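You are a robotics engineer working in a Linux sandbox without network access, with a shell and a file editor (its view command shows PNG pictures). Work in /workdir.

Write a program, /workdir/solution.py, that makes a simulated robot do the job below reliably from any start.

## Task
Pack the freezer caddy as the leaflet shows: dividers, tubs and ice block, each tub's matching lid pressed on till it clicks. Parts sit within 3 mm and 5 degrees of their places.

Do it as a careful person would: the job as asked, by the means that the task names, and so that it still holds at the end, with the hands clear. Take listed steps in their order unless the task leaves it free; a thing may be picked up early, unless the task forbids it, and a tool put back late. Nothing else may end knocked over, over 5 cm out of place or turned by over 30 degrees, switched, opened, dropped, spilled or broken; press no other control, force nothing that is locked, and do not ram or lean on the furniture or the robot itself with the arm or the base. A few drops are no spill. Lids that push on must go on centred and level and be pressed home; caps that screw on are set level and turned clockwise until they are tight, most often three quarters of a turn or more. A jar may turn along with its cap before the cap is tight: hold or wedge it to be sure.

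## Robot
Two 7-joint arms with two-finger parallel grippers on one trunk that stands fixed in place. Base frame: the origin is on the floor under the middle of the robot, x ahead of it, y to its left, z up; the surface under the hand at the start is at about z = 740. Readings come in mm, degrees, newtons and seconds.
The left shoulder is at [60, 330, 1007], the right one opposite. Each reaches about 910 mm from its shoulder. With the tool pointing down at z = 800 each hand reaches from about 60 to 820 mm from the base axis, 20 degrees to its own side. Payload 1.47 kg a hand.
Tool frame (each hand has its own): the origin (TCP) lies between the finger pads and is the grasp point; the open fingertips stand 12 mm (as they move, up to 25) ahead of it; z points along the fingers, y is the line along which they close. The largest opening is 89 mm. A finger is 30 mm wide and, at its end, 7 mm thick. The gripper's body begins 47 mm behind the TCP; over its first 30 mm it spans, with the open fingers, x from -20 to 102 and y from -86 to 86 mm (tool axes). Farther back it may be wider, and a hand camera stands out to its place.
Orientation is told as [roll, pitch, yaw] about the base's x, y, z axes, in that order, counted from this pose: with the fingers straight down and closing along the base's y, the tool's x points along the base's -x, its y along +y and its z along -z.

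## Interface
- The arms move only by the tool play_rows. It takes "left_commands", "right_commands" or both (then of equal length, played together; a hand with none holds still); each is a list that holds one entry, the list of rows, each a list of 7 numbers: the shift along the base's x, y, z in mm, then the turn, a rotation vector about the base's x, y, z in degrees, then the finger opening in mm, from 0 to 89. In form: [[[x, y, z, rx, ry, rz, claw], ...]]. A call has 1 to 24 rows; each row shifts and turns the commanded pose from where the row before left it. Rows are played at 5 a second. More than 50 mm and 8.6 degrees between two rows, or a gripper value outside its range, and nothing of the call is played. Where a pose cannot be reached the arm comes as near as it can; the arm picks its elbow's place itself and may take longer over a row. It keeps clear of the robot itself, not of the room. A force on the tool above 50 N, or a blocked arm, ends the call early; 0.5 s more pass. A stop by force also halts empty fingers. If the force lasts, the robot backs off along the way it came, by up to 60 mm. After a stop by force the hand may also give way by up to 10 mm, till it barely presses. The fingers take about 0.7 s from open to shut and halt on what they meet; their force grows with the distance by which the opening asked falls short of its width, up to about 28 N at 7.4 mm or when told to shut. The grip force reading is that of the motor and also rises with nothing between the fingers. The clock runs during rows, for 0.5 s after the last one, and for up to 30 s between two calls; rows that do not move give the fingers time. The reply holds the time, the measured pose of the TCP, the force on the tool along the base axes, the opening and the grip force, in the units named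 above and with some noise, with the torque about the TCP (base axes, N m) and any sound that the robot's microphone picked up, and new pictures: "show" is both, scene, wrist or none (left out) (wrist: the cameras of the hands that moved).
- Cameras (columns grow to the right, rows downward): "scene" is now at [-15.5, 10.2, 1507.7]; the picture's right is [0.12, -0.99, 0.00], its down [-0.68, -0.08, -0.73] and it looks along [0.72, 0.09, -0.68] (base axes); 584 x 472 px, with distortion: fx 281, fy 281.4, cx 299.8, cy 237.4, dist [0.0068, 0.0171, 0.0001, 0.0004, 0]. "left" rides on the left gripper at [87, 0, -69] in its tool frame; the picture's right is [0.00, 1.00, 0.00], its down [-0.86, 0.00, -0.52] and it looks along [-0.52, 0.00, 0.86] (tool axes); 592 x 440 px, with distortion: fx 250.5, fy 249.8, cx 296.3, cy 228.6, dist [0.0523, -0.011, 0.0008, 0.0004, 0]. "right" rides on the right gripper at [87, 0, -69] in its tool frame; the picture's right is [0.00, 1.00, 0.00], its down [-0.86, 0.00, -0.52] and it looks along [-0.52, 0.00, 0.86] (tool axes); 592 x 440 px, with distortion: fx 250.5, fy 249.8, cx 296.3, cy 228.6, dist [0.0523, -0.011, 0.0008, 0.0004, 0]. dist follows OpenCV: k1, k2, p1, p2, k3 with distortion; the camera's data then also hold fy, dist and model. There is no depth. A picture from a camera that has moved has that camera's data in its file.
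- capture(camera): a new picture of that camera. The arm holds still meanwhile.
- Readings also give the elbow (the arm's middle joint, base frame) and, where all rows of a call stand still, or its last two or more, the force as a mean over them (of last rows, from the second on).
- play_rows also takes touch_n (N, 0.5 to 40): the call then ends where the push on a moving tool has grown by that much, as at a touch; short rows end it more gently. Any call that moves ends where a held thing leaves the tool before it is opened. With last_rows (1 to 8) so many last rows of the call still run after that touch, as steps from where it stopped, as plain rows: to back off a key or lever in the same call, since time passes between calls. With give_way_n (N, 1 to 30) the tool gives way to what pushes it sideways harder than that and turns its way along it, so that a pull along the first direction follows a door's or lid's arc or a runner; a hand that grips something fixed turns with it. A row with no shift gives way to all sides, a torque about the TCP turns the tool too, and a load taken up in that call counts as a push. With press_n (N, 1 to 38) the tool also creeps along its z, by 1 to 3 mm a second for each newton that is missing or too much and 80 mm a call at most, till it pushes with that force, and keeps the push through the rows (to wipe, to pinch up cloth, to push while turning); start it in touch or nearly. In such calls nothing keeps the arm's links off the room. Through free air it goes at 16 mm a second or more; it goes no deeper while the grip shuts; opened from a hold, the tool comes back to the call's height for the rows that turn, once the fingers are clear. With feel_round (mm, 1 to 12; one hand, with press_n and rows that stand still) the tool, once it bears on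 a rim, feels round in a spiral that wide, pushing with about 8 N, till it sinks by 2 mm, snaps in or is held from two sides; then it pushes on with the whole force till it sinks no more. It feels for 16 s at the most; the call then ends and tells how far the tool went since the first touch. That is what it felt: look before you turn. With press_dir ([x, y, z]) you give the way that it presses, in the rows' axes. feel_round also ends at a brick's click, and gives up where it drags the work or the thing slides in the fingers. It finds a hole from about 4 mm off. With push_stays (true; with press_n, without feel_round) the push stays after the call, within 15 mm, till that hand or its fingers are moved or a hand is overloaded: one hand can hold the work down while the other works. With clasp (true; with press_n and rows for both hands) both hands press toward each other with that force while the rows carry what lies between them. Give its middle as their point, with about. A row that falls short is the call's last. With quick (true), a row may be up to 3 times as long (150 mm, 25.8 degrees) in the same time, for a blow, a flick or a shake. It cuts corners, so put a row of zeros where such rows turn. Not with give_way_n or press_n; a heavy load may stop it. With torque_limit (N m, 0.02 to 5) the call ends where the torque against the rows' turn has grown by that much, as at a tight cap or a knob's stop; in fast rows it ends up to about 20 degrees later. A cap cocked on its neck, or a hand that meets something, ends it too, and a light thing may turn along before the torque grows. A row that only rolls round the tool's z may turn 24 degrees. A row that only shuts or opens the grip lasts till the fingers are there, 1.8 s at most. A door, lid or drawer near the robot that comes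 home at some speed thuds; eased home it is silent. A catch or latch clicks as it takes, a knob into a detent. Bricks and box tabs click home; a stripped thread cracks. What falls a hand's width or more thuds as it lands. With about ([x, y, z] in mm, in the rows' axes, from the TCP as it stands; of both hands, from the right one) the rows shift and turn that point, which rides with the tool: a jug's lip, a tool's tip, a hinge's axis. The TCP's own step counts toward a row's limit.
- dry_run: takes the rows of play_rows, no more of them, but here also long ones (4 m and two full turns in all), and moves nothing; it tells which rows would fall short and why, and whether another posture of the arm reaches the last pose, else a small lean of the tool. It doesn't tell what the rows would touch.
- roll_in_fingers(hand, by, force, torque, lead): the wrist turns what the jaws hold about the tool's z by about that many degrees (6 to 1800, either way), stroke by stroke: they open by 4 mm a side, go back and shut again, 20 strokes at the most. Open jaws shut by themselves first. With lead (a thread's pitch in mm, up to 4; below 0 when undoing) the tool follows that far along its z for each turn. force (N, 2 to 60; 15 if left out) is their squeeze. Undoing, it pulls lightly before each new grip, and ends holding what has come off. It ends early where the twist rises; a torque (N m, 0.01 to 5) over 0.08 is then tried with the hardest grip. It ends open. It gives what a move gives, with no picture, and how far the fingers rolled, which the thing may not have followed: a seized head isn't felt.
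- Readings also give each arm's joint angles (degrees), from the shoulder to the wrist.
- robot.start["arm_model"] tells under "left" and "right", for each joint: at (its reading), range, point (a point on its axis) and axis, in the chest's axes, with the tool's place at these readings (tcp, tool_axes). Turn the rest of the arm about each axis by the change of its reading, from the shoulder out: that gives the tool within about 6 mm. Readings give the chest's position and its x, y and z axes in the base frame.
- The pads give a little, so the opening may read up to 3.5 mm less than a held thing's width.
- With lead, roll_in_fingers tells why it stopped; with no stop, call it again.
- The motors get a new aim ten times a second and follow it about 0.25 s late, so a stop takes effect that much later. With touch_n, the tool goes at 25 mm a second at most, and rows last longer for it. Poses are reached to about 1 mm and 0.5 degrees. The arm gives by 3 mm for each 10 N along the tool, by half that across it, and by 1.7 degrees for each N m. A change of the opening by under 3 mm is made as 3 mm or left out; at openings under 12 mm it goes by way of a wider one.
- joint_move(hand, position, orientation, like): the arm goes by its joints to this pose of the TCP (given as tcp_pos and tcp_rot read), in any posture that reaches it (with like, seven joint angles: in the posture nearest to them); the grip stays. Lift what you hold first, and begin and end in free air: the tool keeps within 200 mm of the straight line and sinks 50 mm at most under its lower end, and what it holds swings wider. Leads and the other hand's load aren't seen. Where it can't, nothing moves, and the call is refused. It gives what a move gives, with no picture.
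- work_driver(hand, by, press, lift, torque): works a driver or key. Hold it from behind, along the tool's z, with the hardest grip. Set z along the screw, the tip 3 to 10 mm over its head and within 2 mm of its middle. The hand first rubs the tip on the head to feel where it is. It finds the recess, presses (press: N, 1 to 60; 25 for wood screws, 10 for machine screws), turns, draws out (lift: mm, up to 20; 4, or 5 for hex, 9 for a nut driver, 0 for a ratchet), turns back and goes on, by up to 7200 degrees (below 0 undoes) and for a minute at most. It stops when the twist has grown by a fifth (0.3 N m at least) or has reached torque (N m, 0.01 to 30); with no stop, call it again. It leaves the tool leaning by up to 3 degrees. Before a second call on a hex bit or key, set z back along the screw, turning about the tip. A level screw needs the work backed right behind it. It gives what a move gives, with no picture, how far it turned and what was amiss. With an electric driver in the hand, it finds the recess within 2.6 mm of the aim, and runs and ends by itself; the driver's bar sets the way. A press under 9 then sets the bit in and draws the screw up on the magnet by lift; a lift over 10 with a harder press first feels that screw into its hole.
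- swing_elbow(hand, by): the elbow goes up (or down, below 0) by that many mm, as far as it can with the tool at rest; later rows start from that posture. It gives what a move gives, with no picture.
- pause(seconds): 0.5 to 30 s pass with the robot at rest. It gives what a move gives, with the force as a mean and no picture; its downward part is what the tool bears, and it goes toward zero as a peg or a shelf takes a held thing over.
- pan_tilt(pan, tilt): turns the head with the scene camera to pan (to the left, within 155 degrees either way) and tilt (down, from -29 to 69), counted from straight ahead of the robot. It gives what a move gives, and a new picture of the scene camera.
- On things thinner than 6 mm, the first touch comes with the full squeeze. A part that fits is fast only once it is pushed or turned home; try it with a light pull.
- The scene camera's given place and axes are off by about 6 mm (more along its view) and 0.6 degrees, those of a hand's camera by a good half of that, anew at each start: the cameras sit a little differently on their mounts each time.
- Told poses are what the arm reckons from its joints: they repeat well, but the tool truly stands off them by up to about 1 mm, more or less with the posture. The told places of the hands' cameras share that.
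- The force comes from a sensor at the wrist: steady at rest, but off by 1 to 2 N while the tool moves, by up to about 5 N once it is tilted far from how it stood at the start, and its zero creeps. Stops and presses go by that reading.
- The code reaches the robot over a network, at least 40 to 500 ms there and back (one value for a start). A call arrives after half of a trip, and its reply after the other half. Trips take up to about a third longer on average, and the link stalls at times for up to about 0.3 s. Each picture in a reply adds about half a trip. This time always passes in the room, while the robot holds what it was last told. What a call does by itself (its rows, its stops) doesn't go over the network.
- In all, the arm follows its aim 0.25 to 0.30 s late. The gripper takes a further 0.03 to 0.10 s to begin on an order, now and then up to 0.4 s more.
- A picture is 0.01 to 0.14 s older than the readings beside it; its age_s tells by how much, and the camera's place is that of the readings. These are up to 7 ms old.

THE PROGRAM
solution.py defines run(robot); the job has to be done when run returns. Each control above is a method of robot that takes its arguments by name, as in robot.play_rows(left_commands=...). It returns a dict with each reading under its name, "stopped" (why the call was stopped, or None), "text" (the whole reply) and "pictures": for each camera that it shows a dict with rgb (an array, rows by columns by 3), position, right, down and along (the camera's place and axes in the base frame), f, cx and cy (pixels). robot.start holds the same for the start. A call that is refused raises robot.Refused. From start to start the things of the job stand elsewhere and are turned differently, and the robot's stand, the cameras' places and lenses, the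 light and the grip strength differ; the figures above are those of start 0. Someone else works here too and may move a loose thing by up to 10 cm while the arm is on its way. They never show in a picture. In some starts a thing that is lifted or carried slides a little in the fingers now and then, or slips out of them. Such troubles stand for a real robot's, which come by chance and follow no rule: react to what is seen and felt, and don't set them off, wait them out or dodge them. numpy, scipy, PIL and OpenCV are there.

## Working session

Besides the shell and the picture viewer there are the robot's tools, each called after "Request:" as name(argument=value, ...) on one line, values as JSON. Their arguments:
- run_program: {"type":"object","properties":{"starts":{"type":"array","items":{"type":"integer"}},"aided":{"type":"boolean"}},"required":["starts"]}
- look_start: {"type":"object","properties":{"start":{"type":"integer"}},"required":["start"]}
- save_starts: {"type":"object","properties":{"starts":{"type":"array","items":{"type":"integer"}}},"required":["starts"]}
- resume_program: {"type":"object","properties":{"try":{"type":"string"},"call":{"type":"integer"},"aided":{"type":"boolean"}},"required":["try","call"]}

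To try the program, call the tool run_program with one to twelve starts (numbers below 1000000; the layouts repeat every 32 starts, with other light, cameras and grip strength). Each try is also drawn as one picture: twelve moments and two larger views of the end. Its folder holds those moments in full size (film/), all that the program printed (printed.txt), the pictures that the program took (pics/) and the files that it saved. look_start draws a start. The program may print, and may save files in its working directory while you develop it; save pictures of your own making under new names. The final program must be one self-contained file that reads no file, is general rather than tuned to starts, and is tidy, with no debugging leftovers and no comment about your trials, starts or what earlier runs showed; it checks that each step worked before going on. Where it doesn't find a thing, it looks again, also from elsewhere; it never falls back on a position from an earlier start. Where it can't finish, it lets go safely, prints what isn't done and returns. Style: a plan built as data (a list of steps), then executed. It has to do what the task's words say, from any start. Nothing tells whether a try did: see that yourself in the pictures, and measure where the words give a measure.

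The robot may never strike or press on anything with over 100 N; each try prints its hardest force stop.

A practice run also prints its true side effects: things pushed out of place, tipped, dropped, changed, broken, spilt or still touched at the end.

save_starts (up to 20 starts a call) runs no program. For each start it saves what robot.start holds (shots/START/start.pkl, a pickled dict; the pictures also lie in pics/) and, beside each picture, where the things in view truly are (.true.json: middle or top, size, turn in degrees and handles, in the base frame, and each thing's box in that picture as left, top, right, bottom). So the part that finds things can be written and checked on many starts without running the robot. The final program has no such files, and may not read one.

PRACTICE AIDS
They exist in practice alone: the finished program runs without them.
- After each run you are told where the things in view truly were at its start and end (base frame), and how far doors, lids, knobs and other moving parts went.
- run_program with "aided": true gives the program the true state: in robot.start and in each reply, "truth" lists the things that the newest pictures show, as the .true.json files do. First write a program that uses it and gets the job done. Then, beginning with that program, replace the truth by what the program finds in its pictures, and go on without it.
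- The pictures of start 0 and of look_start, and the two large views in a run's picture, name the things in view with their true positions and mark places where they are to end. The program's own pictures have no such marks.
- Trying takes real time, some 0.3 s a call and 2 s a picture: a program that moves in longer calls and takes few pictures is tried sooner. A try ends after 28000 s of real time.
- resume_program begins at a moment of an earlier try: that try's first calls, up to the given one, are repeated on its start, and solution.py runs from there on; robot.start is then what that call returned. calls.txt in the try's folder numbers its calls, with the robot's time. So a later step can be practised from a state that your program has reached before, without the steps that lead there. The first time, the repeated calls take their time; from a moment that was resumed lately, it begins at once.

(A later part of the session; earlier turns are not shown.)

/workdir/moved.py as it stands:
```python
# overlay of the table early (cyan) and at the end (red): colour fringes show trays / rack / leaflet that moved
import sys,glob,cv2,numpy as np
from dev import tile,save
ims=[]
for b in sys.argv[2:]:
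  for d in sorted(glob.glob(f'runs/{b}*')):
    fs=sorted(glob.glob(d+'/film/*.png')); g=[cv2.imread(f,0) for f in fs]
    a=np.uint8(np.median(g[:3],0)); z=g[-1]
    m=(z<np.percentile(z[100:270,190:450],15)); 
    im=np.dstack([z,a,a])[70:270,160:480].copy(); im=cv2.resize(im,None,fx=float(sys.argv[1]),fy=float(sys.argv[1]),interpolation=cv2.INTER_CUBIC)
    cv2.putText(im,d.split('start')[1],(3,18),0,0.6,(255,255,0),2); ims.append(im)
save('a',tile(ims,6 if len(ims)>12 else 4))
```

```bash
cd /workdir && cat src/e_grips.py src/g_plan.py; sed -n 1,300p src/f_packer.py
```

```text
# ---------------------------------------------------------------- choosing grips

@dataclass
class Handle:
    """How a kind of thing is held."""
    width: float                # between the pads
    low: float                  # of the fingertips over the thing's foot
    tilts: tuple                # of the tool, about the line along which it closes
    shifts: tuple = (0,)        # of the grip along the thing, toward the wrist
    leans: tuple = (0,)         # of the tool across the thing as it picks, which the thing can follow
    period: float = 0.0         # the turn after which the grip is the same; 0 if the grip is on something round


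def handle_of(kind):
    if kind is LONG:
        return Handle(4, 17, (0, 10, 20, 30), (35, 105), (0, -2, 2, -4, 4, -6, 6, -8, 8), 180)
    if kind is SHORT:
        return Handle(4, 16, (0, 10, 20, 30), (24,), (0, -2, 2, -4, 4, -6, 6), 180)
    if kind is ICE:
        return Handle(16, 57.5, (0, 5, 10))
    if kind in TUBS.values():
        return Handle(54, 39, (0, 5, 10, 15, 20))
    return Handle(60, kind.size[2] - 10.5, (0, 5, 10, 15, 20, 25, 30))


UPPER_EDGE = Handle(60, 7, (0, 5))          # of a lid, with the fingers above a tray's rim


def opening_for(width):
    """The opening with which the fingers come and go."""
    return width + (20 if width < 20 else 12)


def holds(handle):
    """Poses of the tool in the thing's frame, each with its cost."""
    for tilt, shift in itertools.product(handle.tilts, handle.shifts):
        R = tool_axes(0, tilt)
        aside = 0.0 if handle.period else min(9.0, 0.45 * tilt)
        tip = np.array([shift - aside, 0, handle.low + 15 * np.sin(np.radians(tilt))])
        cost = ((tilt - 10) / 30) ** 2 if handle.period else tilt / 15
        yield Pose(tip - R[:, 2] * fingertip(handle.width), R), cost + 0.002 * shift


@lru_cache(maxsize=None)
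def gripper_points(width):
    """Points on the fingers, on the way that they close, and on the gripper's body and camera, in the tool frame."""
    tip, half = fingertip(opening_for(width)), opening_for(width) / 2
    finger = np.r_[corners(np.linspace(-15, 15, 5), (half + 7,), (tip, tip - 12, tip - 25, tip - 38)),
                   corners(np.linspace(-15, 15, 5), (half + 1, width / 2 + 2), (fingertip(width),)),
                   corners((-9, 0, 9), (half + 12.5,), (tip - 8, tip - 22, tip - 38)),
                   corners((-15, 15), (half + 18,), (tip - 38,)), corners((-15, 15), (half + 44,), (tip - 66,)),
                   corners((-22, 60, 104), (0, 48), (-47, -77))]
    return np.r_[finger, finger * (1, -1, 1)]


def room_cost(tool, points, obstacles):
    """Grows as the points, which ride with the tool, come within a few mm of an obstacle."""
    near = [thing for thing in obstacles if flat_distance(thing.pose.p, tool.p) < 130 + thing.kind.size[0] / 2]
    return (max([0.0] + [7 - thing.distance(tool.world(points)).min() for thing in near]) / 3) ** 2


def reach_cost(arm, tool):
    return 3 * max(arm.strain(tool), arm.strain(tool.shifted(Z * 70)))


def lifted(tool, held=NOTHING, height=CLEAR):
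    """The tool pose, raised till the fingers and the points that they hold are above that height."""
    lowest = tool.world(np.r_[corners((-15, 15), (-20, 20), (25,)), held])[:, 2].min()
    return tool.shifted(Z * max(0.0, height - lowest))


def viewpoint(tool, point, bearing):
    """The tool pose, shifted level till its camera sees the point so many degrees beyond its axis."""
    ray = tool.R @ turn(Y * (bearing - CAMERA_TILT)) @ Z
    eye = tool.world(CAMERA_IN_TOOL)
    return tool.shifted(point - eye - ray * (point[2] - eye[2]) / ray[2])


@dataclass
class Grip:
    """A way to bring a thing to its place: the tool lies at frame @ hold."""
    arm: Arm
    handle: Handle
    hold: Pose
    pick: Pose                  # the frame at which it is picked, in the thing's frame
    place: Pose                 # the frame at which it is set down, in the place's frame
    cost: float

    def tool_on(self, thing):
        return thing.pose @ self.pick @ self.hold


def best_frame(arm, width, hold, pose, frames, obstacles):
    """The cheapest of the frames (each with its own cost) for the hold, at a thing or a place with this pose."""
    points, best = gripper_points(width), (np.inf, None)
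    for frame, cost in frames:
        tool = pose @ frame @ hold
        cost += reach_cost(arm, tool)
        if cost < best[0]:
            cost += room_cost(tool, points, obstacles)
            best = min(best, (cost, frame), key=lambda entry: entry[0])
    return best


def choose_grip(arms, thing, around_thing, place, around_place, handle=None):
    """The arm, hold and turns that are easiest to reach and keep farthest from the things around."""
    kind, handle = thing.kind, handle or handle_of(thing.kind)
    turns = np.arange(0, 360, handle.period or 5)
    picks = [(Pose(R=turn(Z * yaw) @ turn(X * roll)), (roll / 4) ** 2) for yaw in turns for roll in handle.leans]
    grips = []
    for arm, (hold, cost) in itertools.product(arms, holds(handle)):
        pick_cost, pick = best_frame(arm, handle.width, hold, thing.pose, picks, around_thing)
        yaws = pick.yaw + np.arange(0, 360, kind.period) if kind.period else turns
        places = [(upright((0, 0, 0), yaw), 0.0) for yaw in yaws]
        place_cost, set_down = best_frame(arm, handle.width, hold, place, places, around_place)
        grips.append(Grip(arm, handle, hold, pick, set_down, cost + pick_cost + place_cost))
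    return min(grips, key=lambda grip: grip.cost)


# ---------------------------------------------------------------- the plan

COLUMNS = (-105.0, -35.0, 35.0, 105.0)
BACK_ROW = (35.0, ("tomato", "tomato", "tomato", "broth"))
FRONT_ROW = (-35.0, ("spinach", "spinach", "broth"))
ICE_CELL = (105.0, -35.0)


def row(skill, kinds, y, foods):
    """One step for each of a row's cells, from left to right."""
    return [Step(skill, kinds[food], x, y) for x, food in zip(COLUMNS, foods)]


LAST_LOOK = [*row("check", CLOSED, *BACK_ROW), *row("check", CLOSED, *FRONT_ROW), Step("check", ICE, *ICE_CELL)]

PLAN = [
    Step("slot", LONG, 0, 0),
    Step("slot", SHORT, -70, 0, 90),
    Step("slot", SHORT, 0, 0, 90),
    Step("slot", SHORT, 70, 0, 90),
    *row("stand", TUBS, *BACK_ROW),
    *row("cap", LIDS, *BACK_ROW),
    *row("stand", TUBS, *FRONT_ROW),
    *row("cap", LIDS, *FRONT_ROW),
    Step("stand", ICE, *ICE_CELL),
    *sorted(LAST_LOOK, key=lambda step: -step.x),
]


def run(robot):
    packer = Packer(robot, PLAN)
    try:
        for step in PLAN:
            if step in packer.done: continue #DBG
            packer.do(step)
    except Trouble as trouble:
        print(f"Stopped: {trouble}")
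    for _ in range(2):
        with suppress(Trouble):
            packer.let_go()
    left = [f"{step.skill} {step}" for step in PLAN if step not in packer.done]
    print("Not done: " + "; ".join(left) if left else "The caddy is packed.")


# ---------------------------------------------------------------- skills

ATTEMPTS = 8
BARELY_SEEN = 0.4               # the share of an outline that is left where glare or a neighbour hides the rest
LID_SEAT = 48.0                 # of a closed lid's lower edge over its tub's foot
FOOD_UNDER = {lid: food for food, lid in LIDS.items()}


@dataclass(eq=False)
class Step:
    """One part and its place in the caddy, whose x runs to the right and whose y runs to the back."""
    skill: str
    kind: Kind
    x: float
    y: float
    yaw: float = 0.0

    @property
    def pose(self):
        return upright((self.x, self.y, FLOOR - TABLE + (LID_SEAT if self.skill == "cap" else 0)), self.yaw)

    def __str__(self):
        return f"the {self.kind.name} at {self.x:.0f}, {self.y:.0f} mm from the caddy's middle"


@dataclass
class Load:
    """A thing in a hand."""
    arm: Arm
    kind: Kind
    grasp: Pose                 # the tool's pose in the thing's frame
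    width: float                # between the pads
    lay: np.ndarray             # the thing's axes in which it can be put down from this grip
    tare: float = 0.0           # the upward force that the hand read before it gripped

    @property
    def points(self):
        return self.grasp.local(self.kind.hull())

    def locate(self, view):
        """Corrects the grasp by where the hand's camera sees the thing, which may have slid between the pads."""
        if not self.arm.holding:
            raise Trouble(f"the {self.kind.name} has slipped out of the fingers")
        guess = view.tool @ self.grasp.inverse()
        pads = upright(view.tool.world(Z * 15), heading(view.tool.R[:, 1]) - 90)
        level = fit_outline([view], self.kind.shape, guess, (3, 1.5, 0.5, 0, 0, 1.5), (4, 2, 1.5), axes=pads)
        slid = self.kind not in DIVIDERS and fit_outline([view], self.kind.shape, guess, (5, 1.5, 5, 0, 6, 1.5),
                                                         (8, 4, 2, 1.5), axes=pads)
        print("   in hand", level.change, round(level.support, 2), level.count, *(("slid", slid.change, round(slid.support, 2), slid.doubt[[2, 4]]) if slid is not False else ())) #DBG
        if slid and (not level or np.any(np.abs(slid.change[[2, 4]]) > 1.5 + 3 * slid.doubt[[2, 4]])):
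            self.grasp = slid.pose.inverse() @ view.tool
            print("   SLID") #DBG
        elif level.support > BARELY_SEEN:
            self.grasp = level.pose.shifted(-Z * level.change[2]).inverse() @ view.tool
        else:
            raise Trouble(f"the {self.kind.name} does not lie in the fingers as it should")


def mouth_of(place):
    """The point over a place in the caddy at which a camera is aimed."""
    return np.r_[place.p[:2], FLOOR + 40]


def rack_under(divider_pose):
    """The rack's plate and the posts between which the dividers stand; the long one stands in the last row."""
    last_row = upright(divider_pose.p, wrap(divider_pose.yaw + 90, 180) - 90)
    posts = [Thing(Kind("post", (10, 14, 14)), last_row @ Pose(foot))
             for foot in corners((-125, -31, 31, 125), (0, -36, -72), (0,))]
    return posts + [Thing(Kind("plate", (298, 99, 4)), last_row @ Pose((0, -36, -4)))]


def leaflet_behind(divider_pose):
    """The leaflet, which leans back behind the rack."""
    foot = Pose((divider_pose.p[0] + 35, divider_pose.p[1], FLOOR), turn(Y * -60) @ turn(Z * 90))
    return Thing(Kind("leaflet", (430, 330, 10), colour="any"), foot @ Pose((0, -165, -10)))


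class Packer:
    """What is known of the table, and the skills that pack the caddy."""

    def __init__(self, robot, plan):
        self.body, self.plan = Body(robot), plan
        self.arms = (self.body.left, self.body.right)
        self.caddy, self.leaflet, self.load = None, None, None
        self.loose, self.trays, self.rack, self.done, self.failed_grips = [], [], [], [], []
        self.unsure, self.caddy_shifted, self.surveys = True, False, 0

    def use(self, arm):
        self.body.other(arm).go_home()
        if arm.turned_over(SHOULDER_ROLL) or arm.turned_over(WRIST_ROLL):
            arm.go_home()
        return arm

    # Looking

    def sweep(self, arm, x, aside, z, tilt):
        """Views from above, along the arm's half of the table."""
        self.use(arm).claw = 10
        views = []
        for y in (480, 340, 180, 20) if arm.sign > 0 else (-420, -280, -120, 40):
            arm.move(camera_over(np.array([x, min(y + aside, 480), z], float), 180, tilt))
            views.append(arm.look())
        return views

    def survey(self):
        """Looks over the table with both hands' cameras, and from other places while something is missing."""
        caddy, untouched = None, not self.caddy
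        self.surveys += 1
        for number, line in enumerate(((600, 0, 1090, 28), (700, 30, 1060, 20), (480, -40, 1080, 15))):
            sweeps = [self.sweep(arm, *line) for arm in self.arms]
            if number == 0:
                self.trays = find_trays(sum(sweeps, []))
                self.loose = [thing for thing in self.loose
                              if thing.standing and any(refit(views, thing, 4).support > 0.45 for views in sweeps)]
            caddy = caddy or max(filter(None, map(find_caddy, sweeps)), key=lambda fit: fit.count, default=None)
            if not caddy:
                continue
            self.caddy = self.caddy_at(caddy.pose)
            if untouched:
                for _, thing in sorted([entry for views in sweeps for entry in find_parts(views)], key=lambda e: -e[0]):
                    self.note(thing)
            for kind in self.missing():
                for point in sightings(sum(sweeps, []), kind, self.known(), (560, 0), (330, 640)):
                    if self.examine(kind, point):
                        break
            print("survey", self.caddy.pose.p, self.caddy.pose.yaw, len(self.loose), len(self.trays), [kind.name for kind in self.missing()]) #DBG
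            if not self.missing():
                return
        if not caddy:
            raise Trouble("the caddy was not found")

    def examine(self, kind, point):
        """Looks at a place from four sides, and notes how the part lies there. Tells whether there is one.

        The sides change from one survey to the next.
        """
        arm = self.use(self.arms[int(point[1] < 0)])
        arm.claw, views = OPEN, []
        arm.move(*arm.way_up())
        for bearing in np.add((60, 135, 225, 300), 15 * (self.surveys % 3 - 1)):
            tool = Pose(Z * (HIGH + 60), tool_axes(heading(point - arm.shoulder) + bearing * arm.sign))
            arm.move(arm.within_reach(viewpoint(tool, np.minimum(point, (np.inf, 400, np.inf)), 0)))
            views.append(arm.look())
        thing = find_stray(views, kind, point, self.known() + self.rack)
        print("   EXAMINED", kind.name, *((thing.middle, "%.0f" % lean(thing.pose.R[:, 2]), thing.standing) if thing else ()), [(t["centre"], t["tilt"]) for t in self.body.reading.get("truth", []) if t["name"][-3:] in kind.name and flat_distance(t["centre"], point) < 60]) #DBG
        if thing:
            self.loose.append(thing)
        return bool(thing)

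    def caddy_at(self, pose):
        """The caddy, which looks the same both ways round, at this pose and facing as it did before."""
        ahead = self.caddy.pose.yaw if self.caddy else -90
        return Thing(CADDY, upright([*pose.p[:2], TABLE], ahead + wrap(pose.yaw - ahead, 180)))

    def note(self, thing):
        if all(other.distance(thing.pose.p + Z) > 6 for other in self.loose):
            self.loose.append(thing)
            if thing.kind is LONG:
                self.rack, self.leaflet = rack_under(thing.pose), leaflet_behind(thing.pose)

    def missing(self):
        needed = Counter(step.kind for step in self.plan if step.skill != "check" and step not in self.done)
        return list((needed - Counter(thing.kind for thing in self.loose)).elements())

    def packed(self):
        return [Thing(step.kind, self.caddy.pose @ step.pose) for step in self.done]

    def known(self):
        return self.loose + self.packed() + self.trays + [self.caddy] + [self.leaflet] * bool(self.leaflet)

    def obstacles(self, beside):
        """Everything on the table but the parts that stand at that pose."""
        return [thing for thing in self.known() if thing.kind.wall or flat_distance(thing.pose.p, beside.p) > 10]

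    def spot(self, thing, view, within):
        """Corrects a thing's pose by a view from close by."""
        fit = refit([view], thing, within)
        print("   spot", fit.change[[0, 1, 2, 5]], round(fit.support, 2), fit.count) #DBG
        if fit.support < BARELY_SEEN or flat_distance(fit.pose.p, thing.pose.p) > 1.7 * within:
            raise Trouble(f"the {thing.kind.name} is not where it was")
        thing.pose = upright([*fit.pose.p[:2], thing.pose.p[2]], fit.pose.yaw)

    def fit_caddy(self, views, guess, hiding):
        """Fits the caddy together with its dividers, which are seen where the tubs hide its walls."""
        dividers = tuple(step.kind.shape[0].at(step.pose) for step in self.done if step.skill == "slot")
        contents = [(guess @ step.pose).world(step.kind.hull()) for step in self.done if step.skill != "slot"]
        return refit(views, Thing(replace(CADDY, shape=CADDY.shape + dividers), guess), 4, hiding + contents)

    def spot_caddy(self, arm, view, hiding):
        """Corrects the caddy's pose by a view, or searches for it. Tells whether it has been moved."""
        before = self.caddy.pose
        fit = self.fit_caddy([view], before, hiding)
        print("   caddy", fit.change[[0, 1, 2, 5]], round(fit.support, 2), fit.count, fit.doubt[[0, 1, 5]]) #DBG
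        if not fit or fit.support < 0.7:
            arm.move(arm.within_reach(arm.aim.shifted(Z * 90)))
            views = [view, arm.look()]
            found = self.caddy_at(find_caddy(views).pose).pose
            fits = [fit, self.fit_caddy(views, before, hiding), self.fit_caddy(views, found, hiding)]
            print("   second look", [(before.local(f.pose.p), round(f.support, 2)) for f in fits]) #DBG
            fit = max(filter(None, fits), key=lambda fit: fit.count, default=None)
        if not fit:
            raise Trouble("the caddy is not where it was")
        self.caddy = self.caddy_at(fit.pose)
        return flat_distance(before.p, fit.pose.p) > 8

    # Picking

    def choose(self, step):
        """The part that is easiest to bring to the step's place, and the grip for it."""
        place = self.caddy.pose @ step.pose
        things = [thing for thing in self.loose if thing.kind is step.kind]
        things = [thing for thing in things if flat_distance(thing.pose.p, place.p) < 15] or things
        if not things:
            raise Trouble(f"no {step.kind.name} was found")
        options = [(thing, choose_grip(self.arms, thing, self.obstacles(thing.pose), place, self.obstacles(place)))
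                   for thing in things]
        return min(options, key=lambda option: option[1].cost)

    def approach(self, thing, grip):
        """Looks at a loose part from close by, on the way to gripping it."""
        arm, tool, flat = self.use(grip.arm), grip.tool_on(thing), thing.kind in DIVIDERS
        print("   take", arm.side, "cost %.1f" % grip.cost, "at", thing.pose.p, "tilt", *swing_and_yaw(tool.R)) #DBG
        top = np.r_[(tool if flat else thing.pose).p[:2], thing.pose.p[2] + thing.kind.levels[-1]]
        arm.claw = OPEN
        arm.move(lifted(arm.aim), viewpoint(lifted(tool), top, -8 if flat else 18))
        self.loose.remove(thing)
        self.spot(thing, arm.look(), 6)

    def grip(self, thing, grip):
        """Lowers the open fingers round the thing, makes sure that it is still there, and shuts them."""
        arm, kind, handle, tool = grip.arm, thing.kind, grip.handle, grip.tool_on(thing)
        self.failed_grips.append(tool)
        arm.claw = opening_for(handle.width)
        arm.move(lifted(tool), tool.shifted(Z * (kind.size[2] - handle.low + 6)))
        tare = arm.force[2]
        if arm.move(tool, step=4, touch=5):
            raise Trouble(f"the fingers met something beside the {kind.name}")
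        self.spot(thing, arm.look(), 3)
        arm.shut_on(handle.width, 3, 1.5)
        self.failed_grips.pop()
        print("   gripped", arm.gap, arm.read("grasp_force"), arm.force, arm.pose.p - tool.p) #DBG
        hold = grip.hold.shifted(Z * (arm.pose.p[2] - tool.p[2]))
        self.load = Load(arm, kind, grip.place @ hold, handle.width, np.eye(3), tare)

    def lift_off(self, height):
        """Raises the load a little, and puts it back if more than its weight hangs on the fingers."""
        load, arm = self.load, self.load.arm
        tool = arm.aim
        arm.move(tool.shifted(Z * height), step=5)
        print("   weighs %.1f" % (load.tare - arm.force[2])) #DBG
        if load.tare - arm.force[2] > load.kind.weight + 1.3:
            self.failed_grips.append(tool)
            arm.move(tool, step=3, touch=6)
            self.release(load)
            raise Trouble(f"something else came up with the {load.kind.name}")

    def slide(self, thing, grip, shift):
        """Grips a thing and moves it a little way, just off its floor; shift is a pose that leads there."""
        self.grip(thing, grip)
        arm, tool = grip.arm, grip.arm.pose
        arm.move(tool.shifted(Z * 2), (shift @ tool).shifted(Z * 2), step=1)
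        arm.move(shift @ tool, step=1, touch=3)
        self.release(self.load)

    def draw_clear(self, lid):
        """Takes a lid by its upper edge and slides it away from the tray's rim."""
        around = self.obstacles(lid.pose)
        shift = way_out(lid.pose.world(circle(30, 3)), circles(8, 16, 24), dict.fromkeys(around, 20))
        around = [thing for thing in around if thing.kind is not TRAY]
        grip = choose_grip(self.arms, lid, around, lid.pose, around, UPPER_EDGE)
        print("   CLEARING", shift) #DBG
        self.approach(lid, grip)
        self.slide(lid, grip, Pose(shift))
        self.loose.append(Thing(lid.kind, lid.pose.shifted(shift)))

    def take(self, step):
        """Grips a part for the step and lifts it clear. Gives the arm that holds it."""
        thing, grip = self.choose(step)
        rim_cost = room_cost(grip.tool_on(thing), gripper_points(grip.handle.width), self.trays)
        if step.skill == "cap" and rim_cost > COLLISION:
            self.draw_clear(thing)
            thing, grip = self.choose(step)
        self.approach(thing, grip)
        self.grip(thing, grip)
        self.lift_off(14)
        grip.arm.move(lifted(grip.arm.aim, self.load.points))
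        return grip.arm

    # Placing

    def find_place(self, step):
        """Carries the load near its place, and gives that place as the hand's camera sees it."""
        load, arm = self.load, self.load.arm
        for _ in range(3):
            place = self.caddy.pose @ step.pose
            above = lifted(place @ load.grasp, load.points)
            station = above.shifted(Z * 50) if step.skill == "slot" else viewpoint(above, mouth_of(place), 18)
            arm.move(station, pivot=load.points.mean(0))
```

```bash
cd /workdir && sed -n 300,600p src/f_packer.py; python3 moved.py 1.2 032
```

```text
            arm.move(station, pivot=load.points.mean(0))
            view = arm.look()
            load.locate(view)
            hiding = [view.tool.world(load.points)]
            if not self.spot_caddy(arm, view, hiding):
                break
        place = self.caddy.pose @ step.pose
        if step.skill == "cap":
            tub = Thing(TUBS[FOOD_UNDER[step.kind]], place.shifted(-Z * LID_SEAT))
            fit = refit([view], tub, 4, hiding)
            print("   tub", fit.change[:3], round(fit.support, 2), fit.count) #DBG
            if not fit:
                raise Trouble(f"the {tub.kind.name} is not in its place")
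            place = Pose([*fit.pose.p[:2], place.p[2]], place.R)
        return place

    def set_down(self, step, hover, touch, proud):
        """Lowers the load into its place from the height hover, and lets go if it is less than proud over it.

        A lid that lands on the rim pushes the tub toward the side to which it is off, so the next aim is the other way.
        """
        load, arm, place, allowance = self.load, self.load.arm, None, np.zeros(3)
        for _ in range(4):
            before, place = place, self.find_place(step)
            if before and step.skill == "cap":
                allowance += unit(before.p - place.p) * min(0.7, 2 * flat_distance(before.p, place.p))
            arm.move(lifted(place @ load.grasp, load.points), (place @ load.grasp).shifted(Z * hover))
            load.locate(arm.look())
            tool = place.shifted(allowance) @ load.grasp
            arm.move(tool.shifted(Z * (hover - 1)), tool.shifted(-Z * 1.0), step=3, touch=touch)
            print("   lowered", arm.pose.p - tool.p, turn_vector(arm.pose.R @ tool.R.T), arm.force) #DBG
            if arm.pose.p[2] - tool.p[2] < proud:
                self.release(load)
                return place
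            arm.move(lifted(arm.aim, load.points), step=12)
        raise Trouble(f"the {step.kind.name} does not go into its place")

    def release(self, load):
        """Opens the fingers and raises them over what they held."""
        arm, self.load = load.arm, None
        arm.set_claw(opening_for(load.width))
        top = arm.aim.world(load.points)[:, 2].max()
        arm.move(lifted(arm.aim, height=top + 8), step=10)

    def press_on(self, arm, top, proud, force):
        """Presses with shut fingers on a thing whose top is to lie at this point, unless it is more than proud over it.

        Gives how far over the point the fingers ended.
        """
        yaw = swing_and_yaw(arm.aim.R)[1]
        tools = [Pose(top, tool_axes(yaw, tilt)) @ Pose((13 * bool(tilt), 0, -fingertip(0)))
                 for tilt in range(0, 35, 5)]
        tool = min(tools, key=lambda tool: arm.strain(tool) + (1 + tool.R[2, 2]) * 20)
        arm.move(tool.shifted(Z * (proud + 15)))
        arm.set_claw(0)
        touched = arm.move(tool.shifted(Z * (proud + 5)), tool.shifted(-Z * 4), step=2.5, touch=4)
        print("   tips", touched, arm.pose.p - tool.p, *swing_and_yaw(tool.R)) #DBG
        if touched and arm.pose.p[2] - tool.p[2] < proud:
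            arm.press(force, proud + 1)
        height = arm.pose.p[2] - tool.p[2]
        print("   height %.1f" % height) #DBG
        arm.move(arm.aim.shifted(Z * 15), step=8)
        return height

    def inspect(self, step, arm):
        """Looks at the part just placed, and once more from higher up if it is not seen. Gives it as it stands."""
        arm.claw = OPEN
        for height, bearing in ((50, 16), (100, 5)):
            place = self.caddy.pose @ step.pose
            station = viewpoint(lifted(Pose(place.p, arm.aim.R)).shifted(Z * height), mouth_of(place), bearing)
            if step.skill == "slot":
                station = lifted(arm.aim).shifted(Z * height)
                aside = station.R[:, 1]
                station = station.shifted(60 * aside * np.sign(aside @ (arm.shoulder - station.p)))
            arm.move(lifted(arm.aim), arm.within_reach(station))
            view = arm.look()
            self.spot_caddy(arm, view, [Thing(step.kind, place).hull()])
            place = self.caddy.pose @ step.pose
            fit = refit([view], Thing(step.kind, place), 4)
            print("   OFF", fit.change[[0, 1, 2, 5]], round(fit.support, 2), fit.count) #DBG
            if fit:
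                return Thing(step.kind, upright([*fit.pose.p[:2], place.p[2]], fit.pose.yaw))
        raise Trouble(f"the {step.kind.name} is not seen in its place")

    def centre(self, step, arm):
        """Checks where the part stands, and shifts it while it is off its place."""
        for limit in (1.8, 2.0, 2.2, 2.8):
            thing, place = self.inspect(step, arm), self.caddy.pose @ step.pose
            if flat_distance(thing.pose.p, place.p) < limit and abs(wrap(thing.pose.yaw - place.yaw)) < 1.5 * limit:
                return
            around = self.obstacles(place)
            self.slide(thing, choose_grip([arm], thing, around, place, around), place @ thing.pose.inverse())
        raise Trouble(f"the {step.kind.name} does not stay in the middle of its place")

    # Setting fallen parts upright

    def pinch(self, arm, pose, pinch):
        """Slides the open fingers over a thing with this pose and shuts them. Gives the tool's pose in its frame."""
        tool = pose @ pinch.hold
        if arm.move(tool @ Pose(-Z * 12), tool @ Pose(Z * 1.5), step=4, touch=4):
            print("   touched", tool.local(arm.pose.p), arm.force) #DBG
            if tool.local(arm.pose.p)[2] < -pinch.depth - 3:
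                raise Trouble("the fingers met something on their way")
        leeway = min(7, pinch.width / 2)
        arm.shut_on(pinch.width, leeway, leeway)
        print("   pinched", arm.side, pinch.width, arm.gap, arm.force, tool.local(arm.pose.p)) #DBG
        return pinch.hold @ Pose(Z * tool.local(arm.pose.p)[2])

    def hand_over(self, handover):
        """Passes the load to the other hand in the air."""
        load, giver, taker = self.load, self.load.arm, self.body.other(self.load.arm)
        giver.move(handover.pose @ load.grasp, pivot=load.points.mean(0))
        taker.claw = opening_for(handover.pinch.width)
        taker.move(handover.pose @ handover.pinch.hold @ Pose(-Z * 70))
        taker.look() #DBG
        try:
            grasp = self.pinch(taker, giver.pose @ load.grasp.inverse(), handover.pinch)
            self.load = Load(taker, load.kind, grasp, taker.gap, np.eye(3))
        finally:
            idle, width = (taker, handover.pinch.width) if self.load is load else (giver, load.width)
            idle.set_claw(opening_for(width))
            idle.move(idle.aim @ Pose(-Z * 90), step=12)
            idle.go_home()

    def put_down(self):
        """Sets the load on a free spot of the table, and gives that spot."""
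        load, arm = self.load, self.load.arm
        spot = free_spot(load, self.known())
        tool = spot @ load.grasp
        arm.move(*arm.way_up(load.points), lifted(tool, load.points, HIGH), pivot=load.points.mean(0))
        arm.move(lifted(tool, load.points))
        arm.move(tool.shifted(-Z * 8), step=5, touch=5)
        print("   put down", spot.p, arm.pose.p - tool.p, arm.force) #DBG
        self.release(load)
        self.failed_grips.clear()
        return spot

    def seize(self, plan):
        """Comes down on a thing and pinches it as planned."""
        thing, arm, pinch = plan.thing, self.use(plan.arm), plan.pinch
        tool = plan.pose @ pinch.hold
        print("   RESCUE", thing.kind.name, arm.side, pinch.hold.p, pinch.width, pinch.depth, *swing_and_yaw(tool.R), *((plan.handover.pinch.hold.p, plan.handover.pinch.depth, "%.1f" % plan.handover.cost) if plan.handover else ())) #DBG
        before = tool @ Pose(-Z * 50)
        self.failed_grips.append(tool)
        arm.claw = opening_for(pinch.width)
        arm.move(*arm.way_up(), arm.within_reach(lifted(before, height=HIGH)))
        if arm.move(before, step=5, touch=5):
            raise Trouble(f"the hand met something over the {thing.kind.name}")
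        tare = arm.force[2]
        grasp = self.pinch(arm, plan.pose, pinch)
        self.failed_grips.pop()
        return Load(arm, thing.kind, grasp, arm.gap, plan.pose.R if plan.handover else np.eye(3), tare)

    def plan_for(self, thing, movable=()):
        fixed = [other for other in self.known() + self.rack if other is not thing and other not in movable]
        return plan_rescue(self.arms, thing, fixed, movable, self.failed_grips)

    def rescue(self, plan):
        """Picks up a part and stands it on a free spot of the table."""
        thing, arm = plan.thing, plan.arm
        self.loose.remove(thing)
        self.load = self.seize(plan)
        self.lift_off(30)
        if plan.handover:
            arm.move(*arm.way_up(self.load.points))
            self.hand_over(plan.handover)
        self.find_again(Thing(thing.kind, self.put_down()))

    def find_again(self, thing):
        if not self.examine(thing.kind, thing.middle):
            raise Trouble(f"the {thing.kind.name} is not where it should be")

    def shift_caddy(self, stray):
        """Slides the caddy by its wall a little way off a part that has fallen beside it."""
        foot = self.caddy.pose.world(CADDY.shape[0].points * (1, 1, 0.1))
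        shift = way_out(foot, circle(32), {**dict.fromkeys(self.loose + self.trays + self.rack, 5), stray: 60})
        wall = self.seize(self.plan_for(self.caddy))
        self.caddy_shifted, start = True, wall.arm.pose.p
        try:
            wall.arm.move(wall.arm.aim.shifted(shift), step=4, touch=12)
        finally:
            self.caddy.pose = self.caddy.pose.shifted((wall.arm.pose.p - start) * (1, 1, 0))
            print("   SHIFTED caddy", shift, wall.arm.pose.p - start, wall.arm.force) #DBG
            self.release(wall)

    def draw_out(self, plan):
        """Slides a divider that lies flat under the fingertips, if that makes room. Tells whether it does."""
        thing, arm = plan.thing, plan.arm
        if thing.kind not in DIVIDERS or thing.hull()[:, 2].max() > FLOOR + 4:
            return False
        edges = thing.pose.world(corners(np.linspace(-0.5, 0.5, 21), (0,), (0, 1)) * thing.kind.size)
        around = [other for other in self.known() + self.rack if other is not thing]
        shift = way_out(edges, circles(0, 7, 14, 21), dict.fromkeys(around, 20))
        if not shift.any():
            return False
        tool = Pose(thing.middle, plan.pose.R @ plan.pinch.hold.R) @ Pose(-Z * fingertip(0))
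        self.use(arm).claw = 0
        arm.move(*arm.way_up(), arm.within_reach(lifted(tool, height=HIGH)), lifted(tool))
        arm.move(tool.shifted(-Z * 4), step=4, touch=4)
        arm.move(arm.aim.shifted(-Z * 2), arm.aim.shifted(shift - Z * 2), step=2, touch=15)
        print("   DRAWN", shift, arm.pose.p - tool.p, arm.force) #DBG
        return True

    def resisted(self, thing):
        """Whether a grip has failed on the thing where it is now."""
        return any(thing.distance(tool.world(Z * 20)) < 0 for tool in self.failed_grips)

    def tidy(self):
        """Stands up the parts that have fallen, the uppermost first, and makes room for the fingers where need be."""
        for _ in range(6):
            strays = [thing for thing in self.loose if not thing.standing or self.resisted(thing)]
            if not strays:
                return
            stray = max(strays, key=lambda thing: thing.hull()[:, 2].max())
            movable = [thing for thing in self.loose if thing.standing and thing is not stray]
            if not self.caddy_shifted and np.any(2 * np.abs(self.caddy.pose.local(stray.middle)[:2]) > CADDY.size[:2]):
                movable.append(self.caddy)
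            plan = self.plan_for(stray, movable)
            if plan.blockers: print("   BLOCKED by", [(thing.kind.name, thing.pose.p) for thing in plan.blockers]) #DBG
            if self.caddy in plan.blockers:
                self.shift_caddy(stray)
            elif plan.blockers:
                self.rescue(self.plan_for(plan.blockers[0]))
            elif not ((plan.cramped or self.failed_grips) and self.draw_out(plan)):
                self.rescue(plan)
                continue
            self.loose.remove(stray)
            self.find_again(stray)
        raise Trouble("a part does not stay upright")

    # The skills that the plan names

    def slot(self, step):
        arm = self.take(step)
        place = self.set_down(step, hover=41, touch=6, proud=20)
        if abs(self.press_on(arm, place.p + Z * step.kind.size[2], proud=21, force=8)) > 2.5:
            raise Trouble(f"the {step.kind.name} does not go all the way down")
        self.inspect(step, arm)
        self.done.append(step)

    def stand(self, step):
        arm = self.take(step)
        self.set_down(step, hover=41, touch=4, proud=10)
        self.centre(step, arm)
        self.done.append(step)

    def cap(self, step):
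        for _ in range(3):
            arm = self.take(step)
            self.body.clicked = False
            try:
                place = self.set_down(step, hover=15, touch=4, proud=4.5)
                self.press_on(arm, place.p + Z * step.kind.size[2], proud=5, force=38)
            finally:
                self.done += [step] * self.body.clicked
            if self.body.clicked:
                return
            self.loose.append(self.inspect(step, arm))
        raise Trouble(f"the {step.kind.name} does not click")

    def check(self, step):
        self.centre(step, self.use(self.arms[int(step.x > 0)]))
        self.done.append(step)

    # Carrying out a step

    def let_go(self):
        """Puts down what a hand still holds, and takes both hands clear."""
        if self.load and self.load.arm.holding:
            self.use(self.load.arm)
            self.put_down()
        self.load = None
        for arm in sorted(self.arms, key=lambda arm: arm.pose.p[2]):
            arm.go_home()

    def get_bearings(self):
        self.let_go()
        for arm in self.arms:
            if not arm.calibrated:
                self.use(arm).calibrate()
        self.survey()
        self.unsure = False

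    def do(self, step):
        """Does a step. After a trouble it looks over the table again and begins the step anew."""
        for _ in range(ATTEMPTS):
            try:
                if self.unsure:
                    self.get_bearings()
                self.tidy()
                getattr(self, step.skill)(step)
            except Trouble as trouble:
                print(f"Trouble with {step}: {trouble}")
                self.unsure = True
            if step in self.done:
                return
        raise Trouble(f"{step} did not succeed")
```

View /workdir/view/a.png

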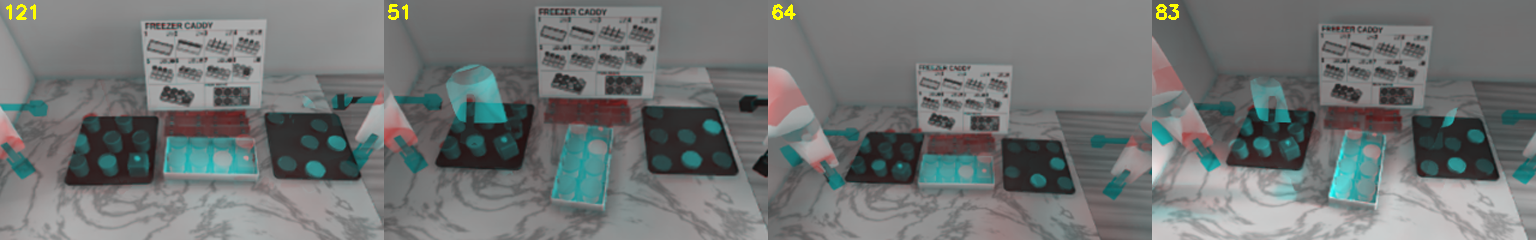

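```bash
cd /workdir && grep -n -B14 -A8 "met something beside the ice" runs/032_start51/out.txt | cut -c1-170; cat m49.py; tail -5 runs/032_start51/printed.txt
```

```text
323-[591]    spot [-0.3  -0.75  0.31  0.  ] 0.94 61
324-[592]    gripped 60.0 27.3 [ 0.1 -0.1  0.6] [0.4  0.59 0.32]
325-[593]    weighs 0.0
326-[596]    in hand [-2.97 -0.14  0.01  0.    0.   -0.01] 1.0 48 slid [-2.22 -0.05 -1.08  0.   -1.62  0.02] 1.0 [0.51 0.77]
327-[596]    caddy [-0.28  0.37 -0.81  0.16] 0.82 118 [0.09 0.06 0.06]
328-[596]    tub [-0.19 -0.04 -1.3 ] 0.83 53
329-[598]    in hand [ 0.01 -0.08  0.14  0.    0.   -0.  ] 0.83 40 slid [ 0.58 -0.07 -1.04  0.   -2.62 -0.02] 0.92 [0.51 0.92]
330-[599]    lowered [0.3  0.27 1.4 ] [-0.08 -0.06 -0.08] [0.3 0.  0.7]
331-[604]    tips True [ 0.29 -0.7   0.39] [0. 0. 0.] -142.7
332-[611]    pressed 7 [ 0.5  0.8 -1.7] [-0.7 -1.5 21.6]
333-[612]    height -0.6
334-[613] STEP 18 the ice block at 105, -35 mm from the caddy's middle
335-[614]    take left cost 0.1 at [574.25 256.05 744.  ] tilt [0. 0. 0.] 169.97618277543774
336-[616]    spot [-0.03 -0.4   0.57 -0.09] 1.0 80
337:[618] Trouble with the ice block at 105, -35 mm from the caddy's middle: the fingers met something beside the ice block
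338-[636]    tray [ 642.   -317.35  740.  ] 178.0 54
339-[636]    tray [656.   334.65 740.  ] 178.0 51
340-[636]    sighting ice block [578. 256. 754.] 0.79
341-[636]    sighting ice block [582. 184. 854.] 0.33
342-[636]    sighting ice block [582. 328. 854.] 0.22
343-[646]    sighting ice block [574. 256. 754.] 0.71
344-[646]    sighting ice block [550. 324. 854.] 0.09
345-[646]    sighting ice block [614. 196. 854.] 0.06
import sys
from dev import *
V=views(sys.argv[1],only=list(map(int,sys.argv[2:])))
save('a',tile([show(v,1) for v in V.values()],3)); print(list(V))
5 troubles; [825] The caddy is packed.
```

```bash
cd /workdir && sed -n 345,420p runs/032_start51/out.txt | cut -c1-190; grep -n "^61[4-9]\|^620" runs/032_start51/calls.txt | cut -c1-260; grep -v "^\[" runs/032_start51/printed.txt | tail -12 | cut -c1-300
```

```text
[646]    sighting ice block [614. 196. 854.] 0.06
[646]    silhouette 0.81 0.63 [574.38 255.42 772.1 ] 179
[646]    outline [ 0.92  0.45 -0.91  1.2  -1.02  0.51] 1.00 246 4
[646]    marks [ 6.   63.39  0.86  3.4   0.48  3.02]
[646]    level [574.61 255.63 744.94] 1.00 298
[646]    EXAMINED ice block [574.61 255.63 776.5 ] 0 True []
[646] survey [522.64  12.94 740.  ] -7.664281488714428 1 2 []
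[646]    rescue costs [0.14 0.16 0.16 0.32 0.32 0.33 0.33 0.34]
[646]    RESCUE ice block left [-0.    0.   57.86] 56 10 [-0.  0.  0.] -145.3270984026754
[650]    pinched left 56 56.0 [ 1.2  1.  -0.8] [-0.22  0.49  1.46]
[651]    weighs 2.0
[652] Trouble with the ice block at 105, -35 mm from the caddy's middle: the left arm was stopped in row 5 (left hand): the held thing left the tool; the commanded pose is now the measured o
[654]    elbow left [-46.0, 477.9, 1243.2] [-56.0, 378.1, 1277.0] [ 0.2 -0.3  1. ] None
[671]    tray [ 642.   -317.21  740.  ] 178.0 54
[671]    tray [654.   334.79 740.  ] 178.0 49
[671]    sighting ice block [554. 248. 754.] 0.79
[671]    sighting ice block [562. 176. 854.] 0.35
[671]    sighting ice block [566. 320. 854.] 0.23
[681]    sighting ice block [554. 248. 754.] 0.72
[681]    sighting ice block [530. 180. 854.] 0.09
[681]    sighting ice block [514. 308. 854.] 0.06
[681]    silhouette 0.84 0.65 [551.94 247.46 770.96] 179
[681]    outline [ 0.1  -0.58 -1.68 -1.1   0.12 -0.11] 1.00 259 4
[681]    marks [ 6.   63.02  1.24  0.11 -0.3   1.02]
[681]    level [551.79 247.44 744.61] 1.00 285
[681]    EXAMINED ice block [551.79 247.44 776.5 ] 0 True []
[681] survey [522.43  13.33 740.  ] -7.640767101868156 1 2 []
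[681]    rescue costs [0.04 0.22 0.23 0.26 0.39 0.4  0.43 0.44]
[681]    RESCUE ice block left [-0.    0.   57.86] 56 10 [ 0. -0.  0.] 157.40686765372064
[685]    pinched left 56 56.0 [0.2 1.1 1.8] [-0.28  0.6   0.66]
[686]    weighs 1.8
[689]    put down [360. 180. 740.] [ 0.2 -0.2  0.4] [ 1.1  0.9 -2.5]
[694]    elbow left [68.0, 471.1, 1268.9] [26.0, 429.1, 1285.7] [ 0.  -0.1 -0.2] None
[701]    sighting ice block [360. 180. 754.] 0.71
[701]    sighting ice block [340. 252. 854.] 0.07
[701]    silhouette 0.80 0.59 [360.53 179.48 767.99] 179
[701]    outline [-0.15  0.01 -0.99 -0.24  0.47 -0.54] 0.92 237 4
[701]    marks [ 6.   68.14 -0.04  0.34  1.51 -2.01]
[701]    level [360.56 179.49 740.63] 0.96 274
[701]    EXAMINED ice block [360.56 179.49 772.5 ] 0 True []
[701]    take left cost 0.1 at [360.56 179.49 740.  ] tilt [0. 0. 0.] 155.19300372850594
[703]    spot [0. 0. 0. 0.] 0.0 0
[703] Trouble with the ice block at 105, -35 mm from the caddy's middle: the ice block is not where it was
[705]    elbow left [-48.1, 469.9, 1247.0] [-52.9, 339.1, 1281.9] [ 0.3 -1.1 -0.4] None
[722]    tray [ 642.   -317.73  740.  ] 178.0 54
[722]    tray [656.   334.27 740.  ] 178.0 48
[722] survey [522.44  13.38 740.  ] -7.649759727071562 0 2 ['ice block']
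[740] survey [522.44  13.38 740.  ] -7.649759727071563 0 2 ['ice block']
[758]    sighting ice block [282. 156. 764.] 0.76
[758]    sighting ice block [334. 104. 844.] 0.46
[758]    sighting ice block [334. 208. 844.] 0.22
[768]    sighting ice block [282. 156. 754.] 0.71
[768]    sighting ice block [354. 152. 854.] 0.10
[768]    sighting ice block [210. 148. 854.] 0.10
[768]    silhouette 0.82 0.61 [279.65 157.47 768.1 ] 2
[768]    outline [-0.22 -0.33  0.43 -0.66  0.47  0.21] 0.99 282 4
[768]    marks [70.4   6.    2.98  1.71  1.24 -1.18]
[768]    level [279.65 157.37 740.53] 1.00 284
[768]    EXAMINED ice block [279.65 157.37 772.5 ] 0 True []
[768] survey [522.44  13.38 740.  ] -7.649759727071565 1 2 []
[768]    take left cost 0.1 at [279.65 157.37 740.  ] tilt [0. 0. 0.] 139.98679885419227
[770]    spot [0.33 0.39 0.18 0.26] 1.0 80
[773]    spot [-0.12  0.32  0.36  0.33] 1.0 46
[774]    gripped 16.0 28.2 [0.6 0.5 2.5] [ 0.73 -0.43  0.76]
[775]    weighs 2.3
[778]    in hand [ 1.15  1.1   0.18  0.    0.   -0.34] 1.0 42 slid [ 2.27  1.03 -0.01  0.    1.34 -0.3 ] 1.0 [0.42 0.8 ]
[778]    caddy [-0.1  -0.61 -0.14  0.13] 0.95 210 [0.11 0.06 0.04]
[780]    in hand [-0.14 -0.24  0.36  0.    0.    0.1 ] 0.93 38 slid [ 0.33 -0.39  0.66  0.    1.    0.32] 0.93 [0.42 0.81]
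[781]    lowered [0.19 0.04 0.11] [-0.   -0.    0.17] [ 1.7  0.8 -1.5]
[785]    caddy [ 0.45 -0.09 -0.1  -0.03] 0.88 194 [0.11 0.07 0.04]
[785]    OFF [-0.1  -0.26 -0.99  0.71] 0.97 85
[785] STEP 19 the closed broth tub at 105, 35 mm from the caddy's middle
[788]    caddy [ 1.69  0.87  0.12 -0.2 ] 0.84 185 [0.11 0.08 0.05]
[788]    OFF [-0.35 -1.15 -0.46  0.  ] 1.0 68
[788] STEP 20 the ice block at 105, -35 mm from the caddy's middle
[790]    caddy [ 0.13 -0.09 -0.11 -0.07] 0.9 239 [0.1  0.06 0.04]
614:614 1087.2 s play_rows
615:615 1089.9 s play_rows
616:616 1090.1 s capture
617:617 1092.0 s play_rows
618:618 1093.8 s play_rows
619:619 1097.3 s play_rows
620:620 1100.0 s play_rows
5 troubles; [825] The caddy is packed.
```

```bash
cd /workdir && cat src/shim.py | head -70; cat dev.py | head -60
```

```text
# ---- development shim (not part of the final program)
import pickle as _pickle, sys as _sys, traceback as _tb, base64 as _b64
_run = run
_LOG = []
_STATES = {}
_RESUME = None #RESUME
_BASE = _RESUME[0] if _RESUME else 0
_KINDS = {k.name: k for k in PARTS + [CADDY, TRAY, *CLOSED.values()]}
class _Proxy:
    def __init__(s, r):
        s._r = r; s.start = dict(r.start); s.Refused = r.Refused
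        if _RESUME: s.start = {**_pickle.loads(_b64.b64decode(_RESUME[1]))['reading'], **s.start}
    def __getattr__(s, n):
        f = getattr(s._r, n)
        def g(**k):
            r = f(**k)
            e = {a: b for a, b in r.items() if a != 'pictures'}
            e['pictures'] = {c: {a: b for a, b in p.items() if a != 'rgb'} for c, p in (r.get('pictures') or {}).items()}
            _LOG.append((n, k, e)); return r
        return g
def _t(t): return t and (t.kind.name, t.kind.size, t.kind.corner, t.kind.wall, t.pose.p, t.pose.R)
def _u(t): return t and Thing(_KINDS.get(t[0]) or Kind(t[0], t[1], t[2], wall=t[3], colour='any' if t[0] == 'leaflet' else 'white'), Pose(t[4], t[5]))
def _state(p):
    return dict(reading={a: b for a, b in p.body.reading.items() if a not in ('pictures', 'truth')},
                arms=[(a.mount, a.white, a.aim.p, a.aim.R, a.claw) for a in p.arms], caddy=_t(p.caddy), leaflet=_t(p.leaflet),
                loose=[_t(t) for t in p.loose], trays=[_t(t) for t in p.trays], done=[PLAN.index(s) for s in p.done], unsure=p.unsure, posts=[_t(t) for t in p.rack], shifted=p.caddy_shifted)
def _restore(p):
    s = _pickle.loads(_b64.b64decode(_RESUME[1]))
    for a, (m, w, ap, aR, c) in zip(p.arms, s['arms']):
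        a.mount, a.white, a.claw = m, w, c
        if ap is not None: a.aim = Pose(ap, aR)
    p.caddy, p.leaflet, p.loose, p.trays = _u(s['caddy']), _u(s['leaflet']), [_u(t) for t in s['loose']], [_u(t) for t in s['trays']]
    p.rack, p.caddy_shifted = [_u(t) for t in s.get('posts', [])], s.get('shifted', False)
    p.done = [PLAN[i] for i in s['done']]
    p.unsure = _RESUME[2] or s.get('unsure', False)
    for a in p.arms: a.calibrated = True
_init = Packer.__init__
def _init2(self, *a):
    _init(self, *a)
    if _RESUME: _restore(self)
Packer.__init__ = _init2
_do = Packer.do
def _do2(self, step):
    _STATES[_BASE + len(_LOG)] = _state(self); print('STEP', PLAN.index(step), step); return _do(self, step)
Packer.do = _do2
_tidy = Packer.tidy
def _tidy2(self):
    _STATES[_BASE + len(_LOG)] = _state(self); return _tidy(self)
Packer.tidy = _tidy2
_look = Arm.look
def _look2(self):
    v = _look(self); _LOG[-1][2]['view'] = (self.side, self.mount, self.white); return v
Arm.look = _look2
_print = print
_OUT = []
def print(*a): _OUT.append(' '.join([f'[{_BASE + len(_LOG)}]', *map(str, a)]))
def run(robot):
    np.set_printoptions(precision=2, suppress=True, linewidth=200)
    try: _run(_Proxy(robot))
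    except Exception: print(_tb.format_exc()); _print(_tb.format_exc()[-200:])
    finally:
        _pickle.dump([('none', {}, {'pictures': {}})] * _BASE + _LOG, open('log.pkl', 'wb')); _pickle.dump(_STATES, open('states.pkl', 'wb'))
        open('out.txt', 'w').write('\n'.join(_OUT) + '\n'); _print(sum('Trouble with' in l for l in _OUT), 'troubles;', ' '.join(l[:90] for l in _OUT if 'is packed' in l or 'Stopped' in l))
import pickle, glob, json, os, numpy as np, cv2
import prog as P
from prog import *
from tools import save, up
np.set_printoptions(precision=2, suppress=True, linewidth=200)
def log(run): return pickle.load(open(f'/workdir/runs/{run}/log.pkl','rb'))
def views(run, mounts=True, only=None):
    """call number (shim's) -> View"""
    L=log(run); files=sorted([f for f in glob.glob(f'/workdir/runs/{run}/pics/*.png') if not os.path.basename(f).startswith('000')], key=lambda f:int(os.path.basename(f).split('_')[0]))
    caps=[]; acc={}
    for i,(n,k,e) in enumerate(L):
        acc={**acc,**e}
        if e['pictures']: caps.append((i+1,k,acc))
        acc={a:b for a,b in acc.items() if a!='view'}
    last={}
    for i,k,e in caps:
        if 'view' in e: last[e['view'][0]]=e['view'][1:]
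    out={}; files=files[len(files)-len(caps):]
    for (i,k,e),f in zip(caps,files):
        if only is not None and i not in only: continue
        side=k['camera']; assert side in f
        pic=dict(e['pictures'][side]); pic['rgb']=cv2.imread(f)[...,::-1]
        R=Rotation.from_euler("xyz", e[side+"_tcp_rot"], degrees=True).as_matrix()
        v=View(pic,Pose(e[side+'_tcp_pos'],R@FINGERS_DOWN),e[side+'_finger_gap'],*last[side])
        v.n=i; v.side=side; v.truth=e.get('truth'); v.file=f
        out[i]=v
    return out
def show(v,k=2): return up(np.clip(v.rgb,0,255).astype(np.uint8),k)
def dots(im,px,k,col=(255,0,255),r=1):
    for p in np.reshape(px,(-1,2)): cv2.circle(im,tuple(np.int32(np.round(((p+0.5)*k-0.5)*16))),r*16,col,-1,cv2.LINE_AA,4)
def draw(im,v,shape,pose,k,col=(255,0,255)):
    for e in shape:
        pts,_,_=e.outline(pose.local(v.camera.p))
        if len(pts):
            px=v.project(pose.world(pts)); px=px[(np.abs(px)<2000).all(1)]; dots(im,px,k,col)
def tile(ims,cols):
    h=max(i.shape[0] for i in ims); w=max(i.shape[1] for i in ims)
    rows=(len(ims)+cols-1)//cols; out=np.zeros((rows*h,cols*w,3),np.uint8)
    for n,i in enumerate(ims):
        if i.ndim==2: i=np.dstack([i]*3)
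        out[n//cols*h:n//cols*h+i.shape[0],n%cols*w:n%cols*w+i.shape[1]]=i
    return out
def surveys(s):
    V=list(views(f'007_start{s}').values())
    return [v for v in V if v.side=='left'][-3:],[v for v in V if v.side=='right'][-3:]
```

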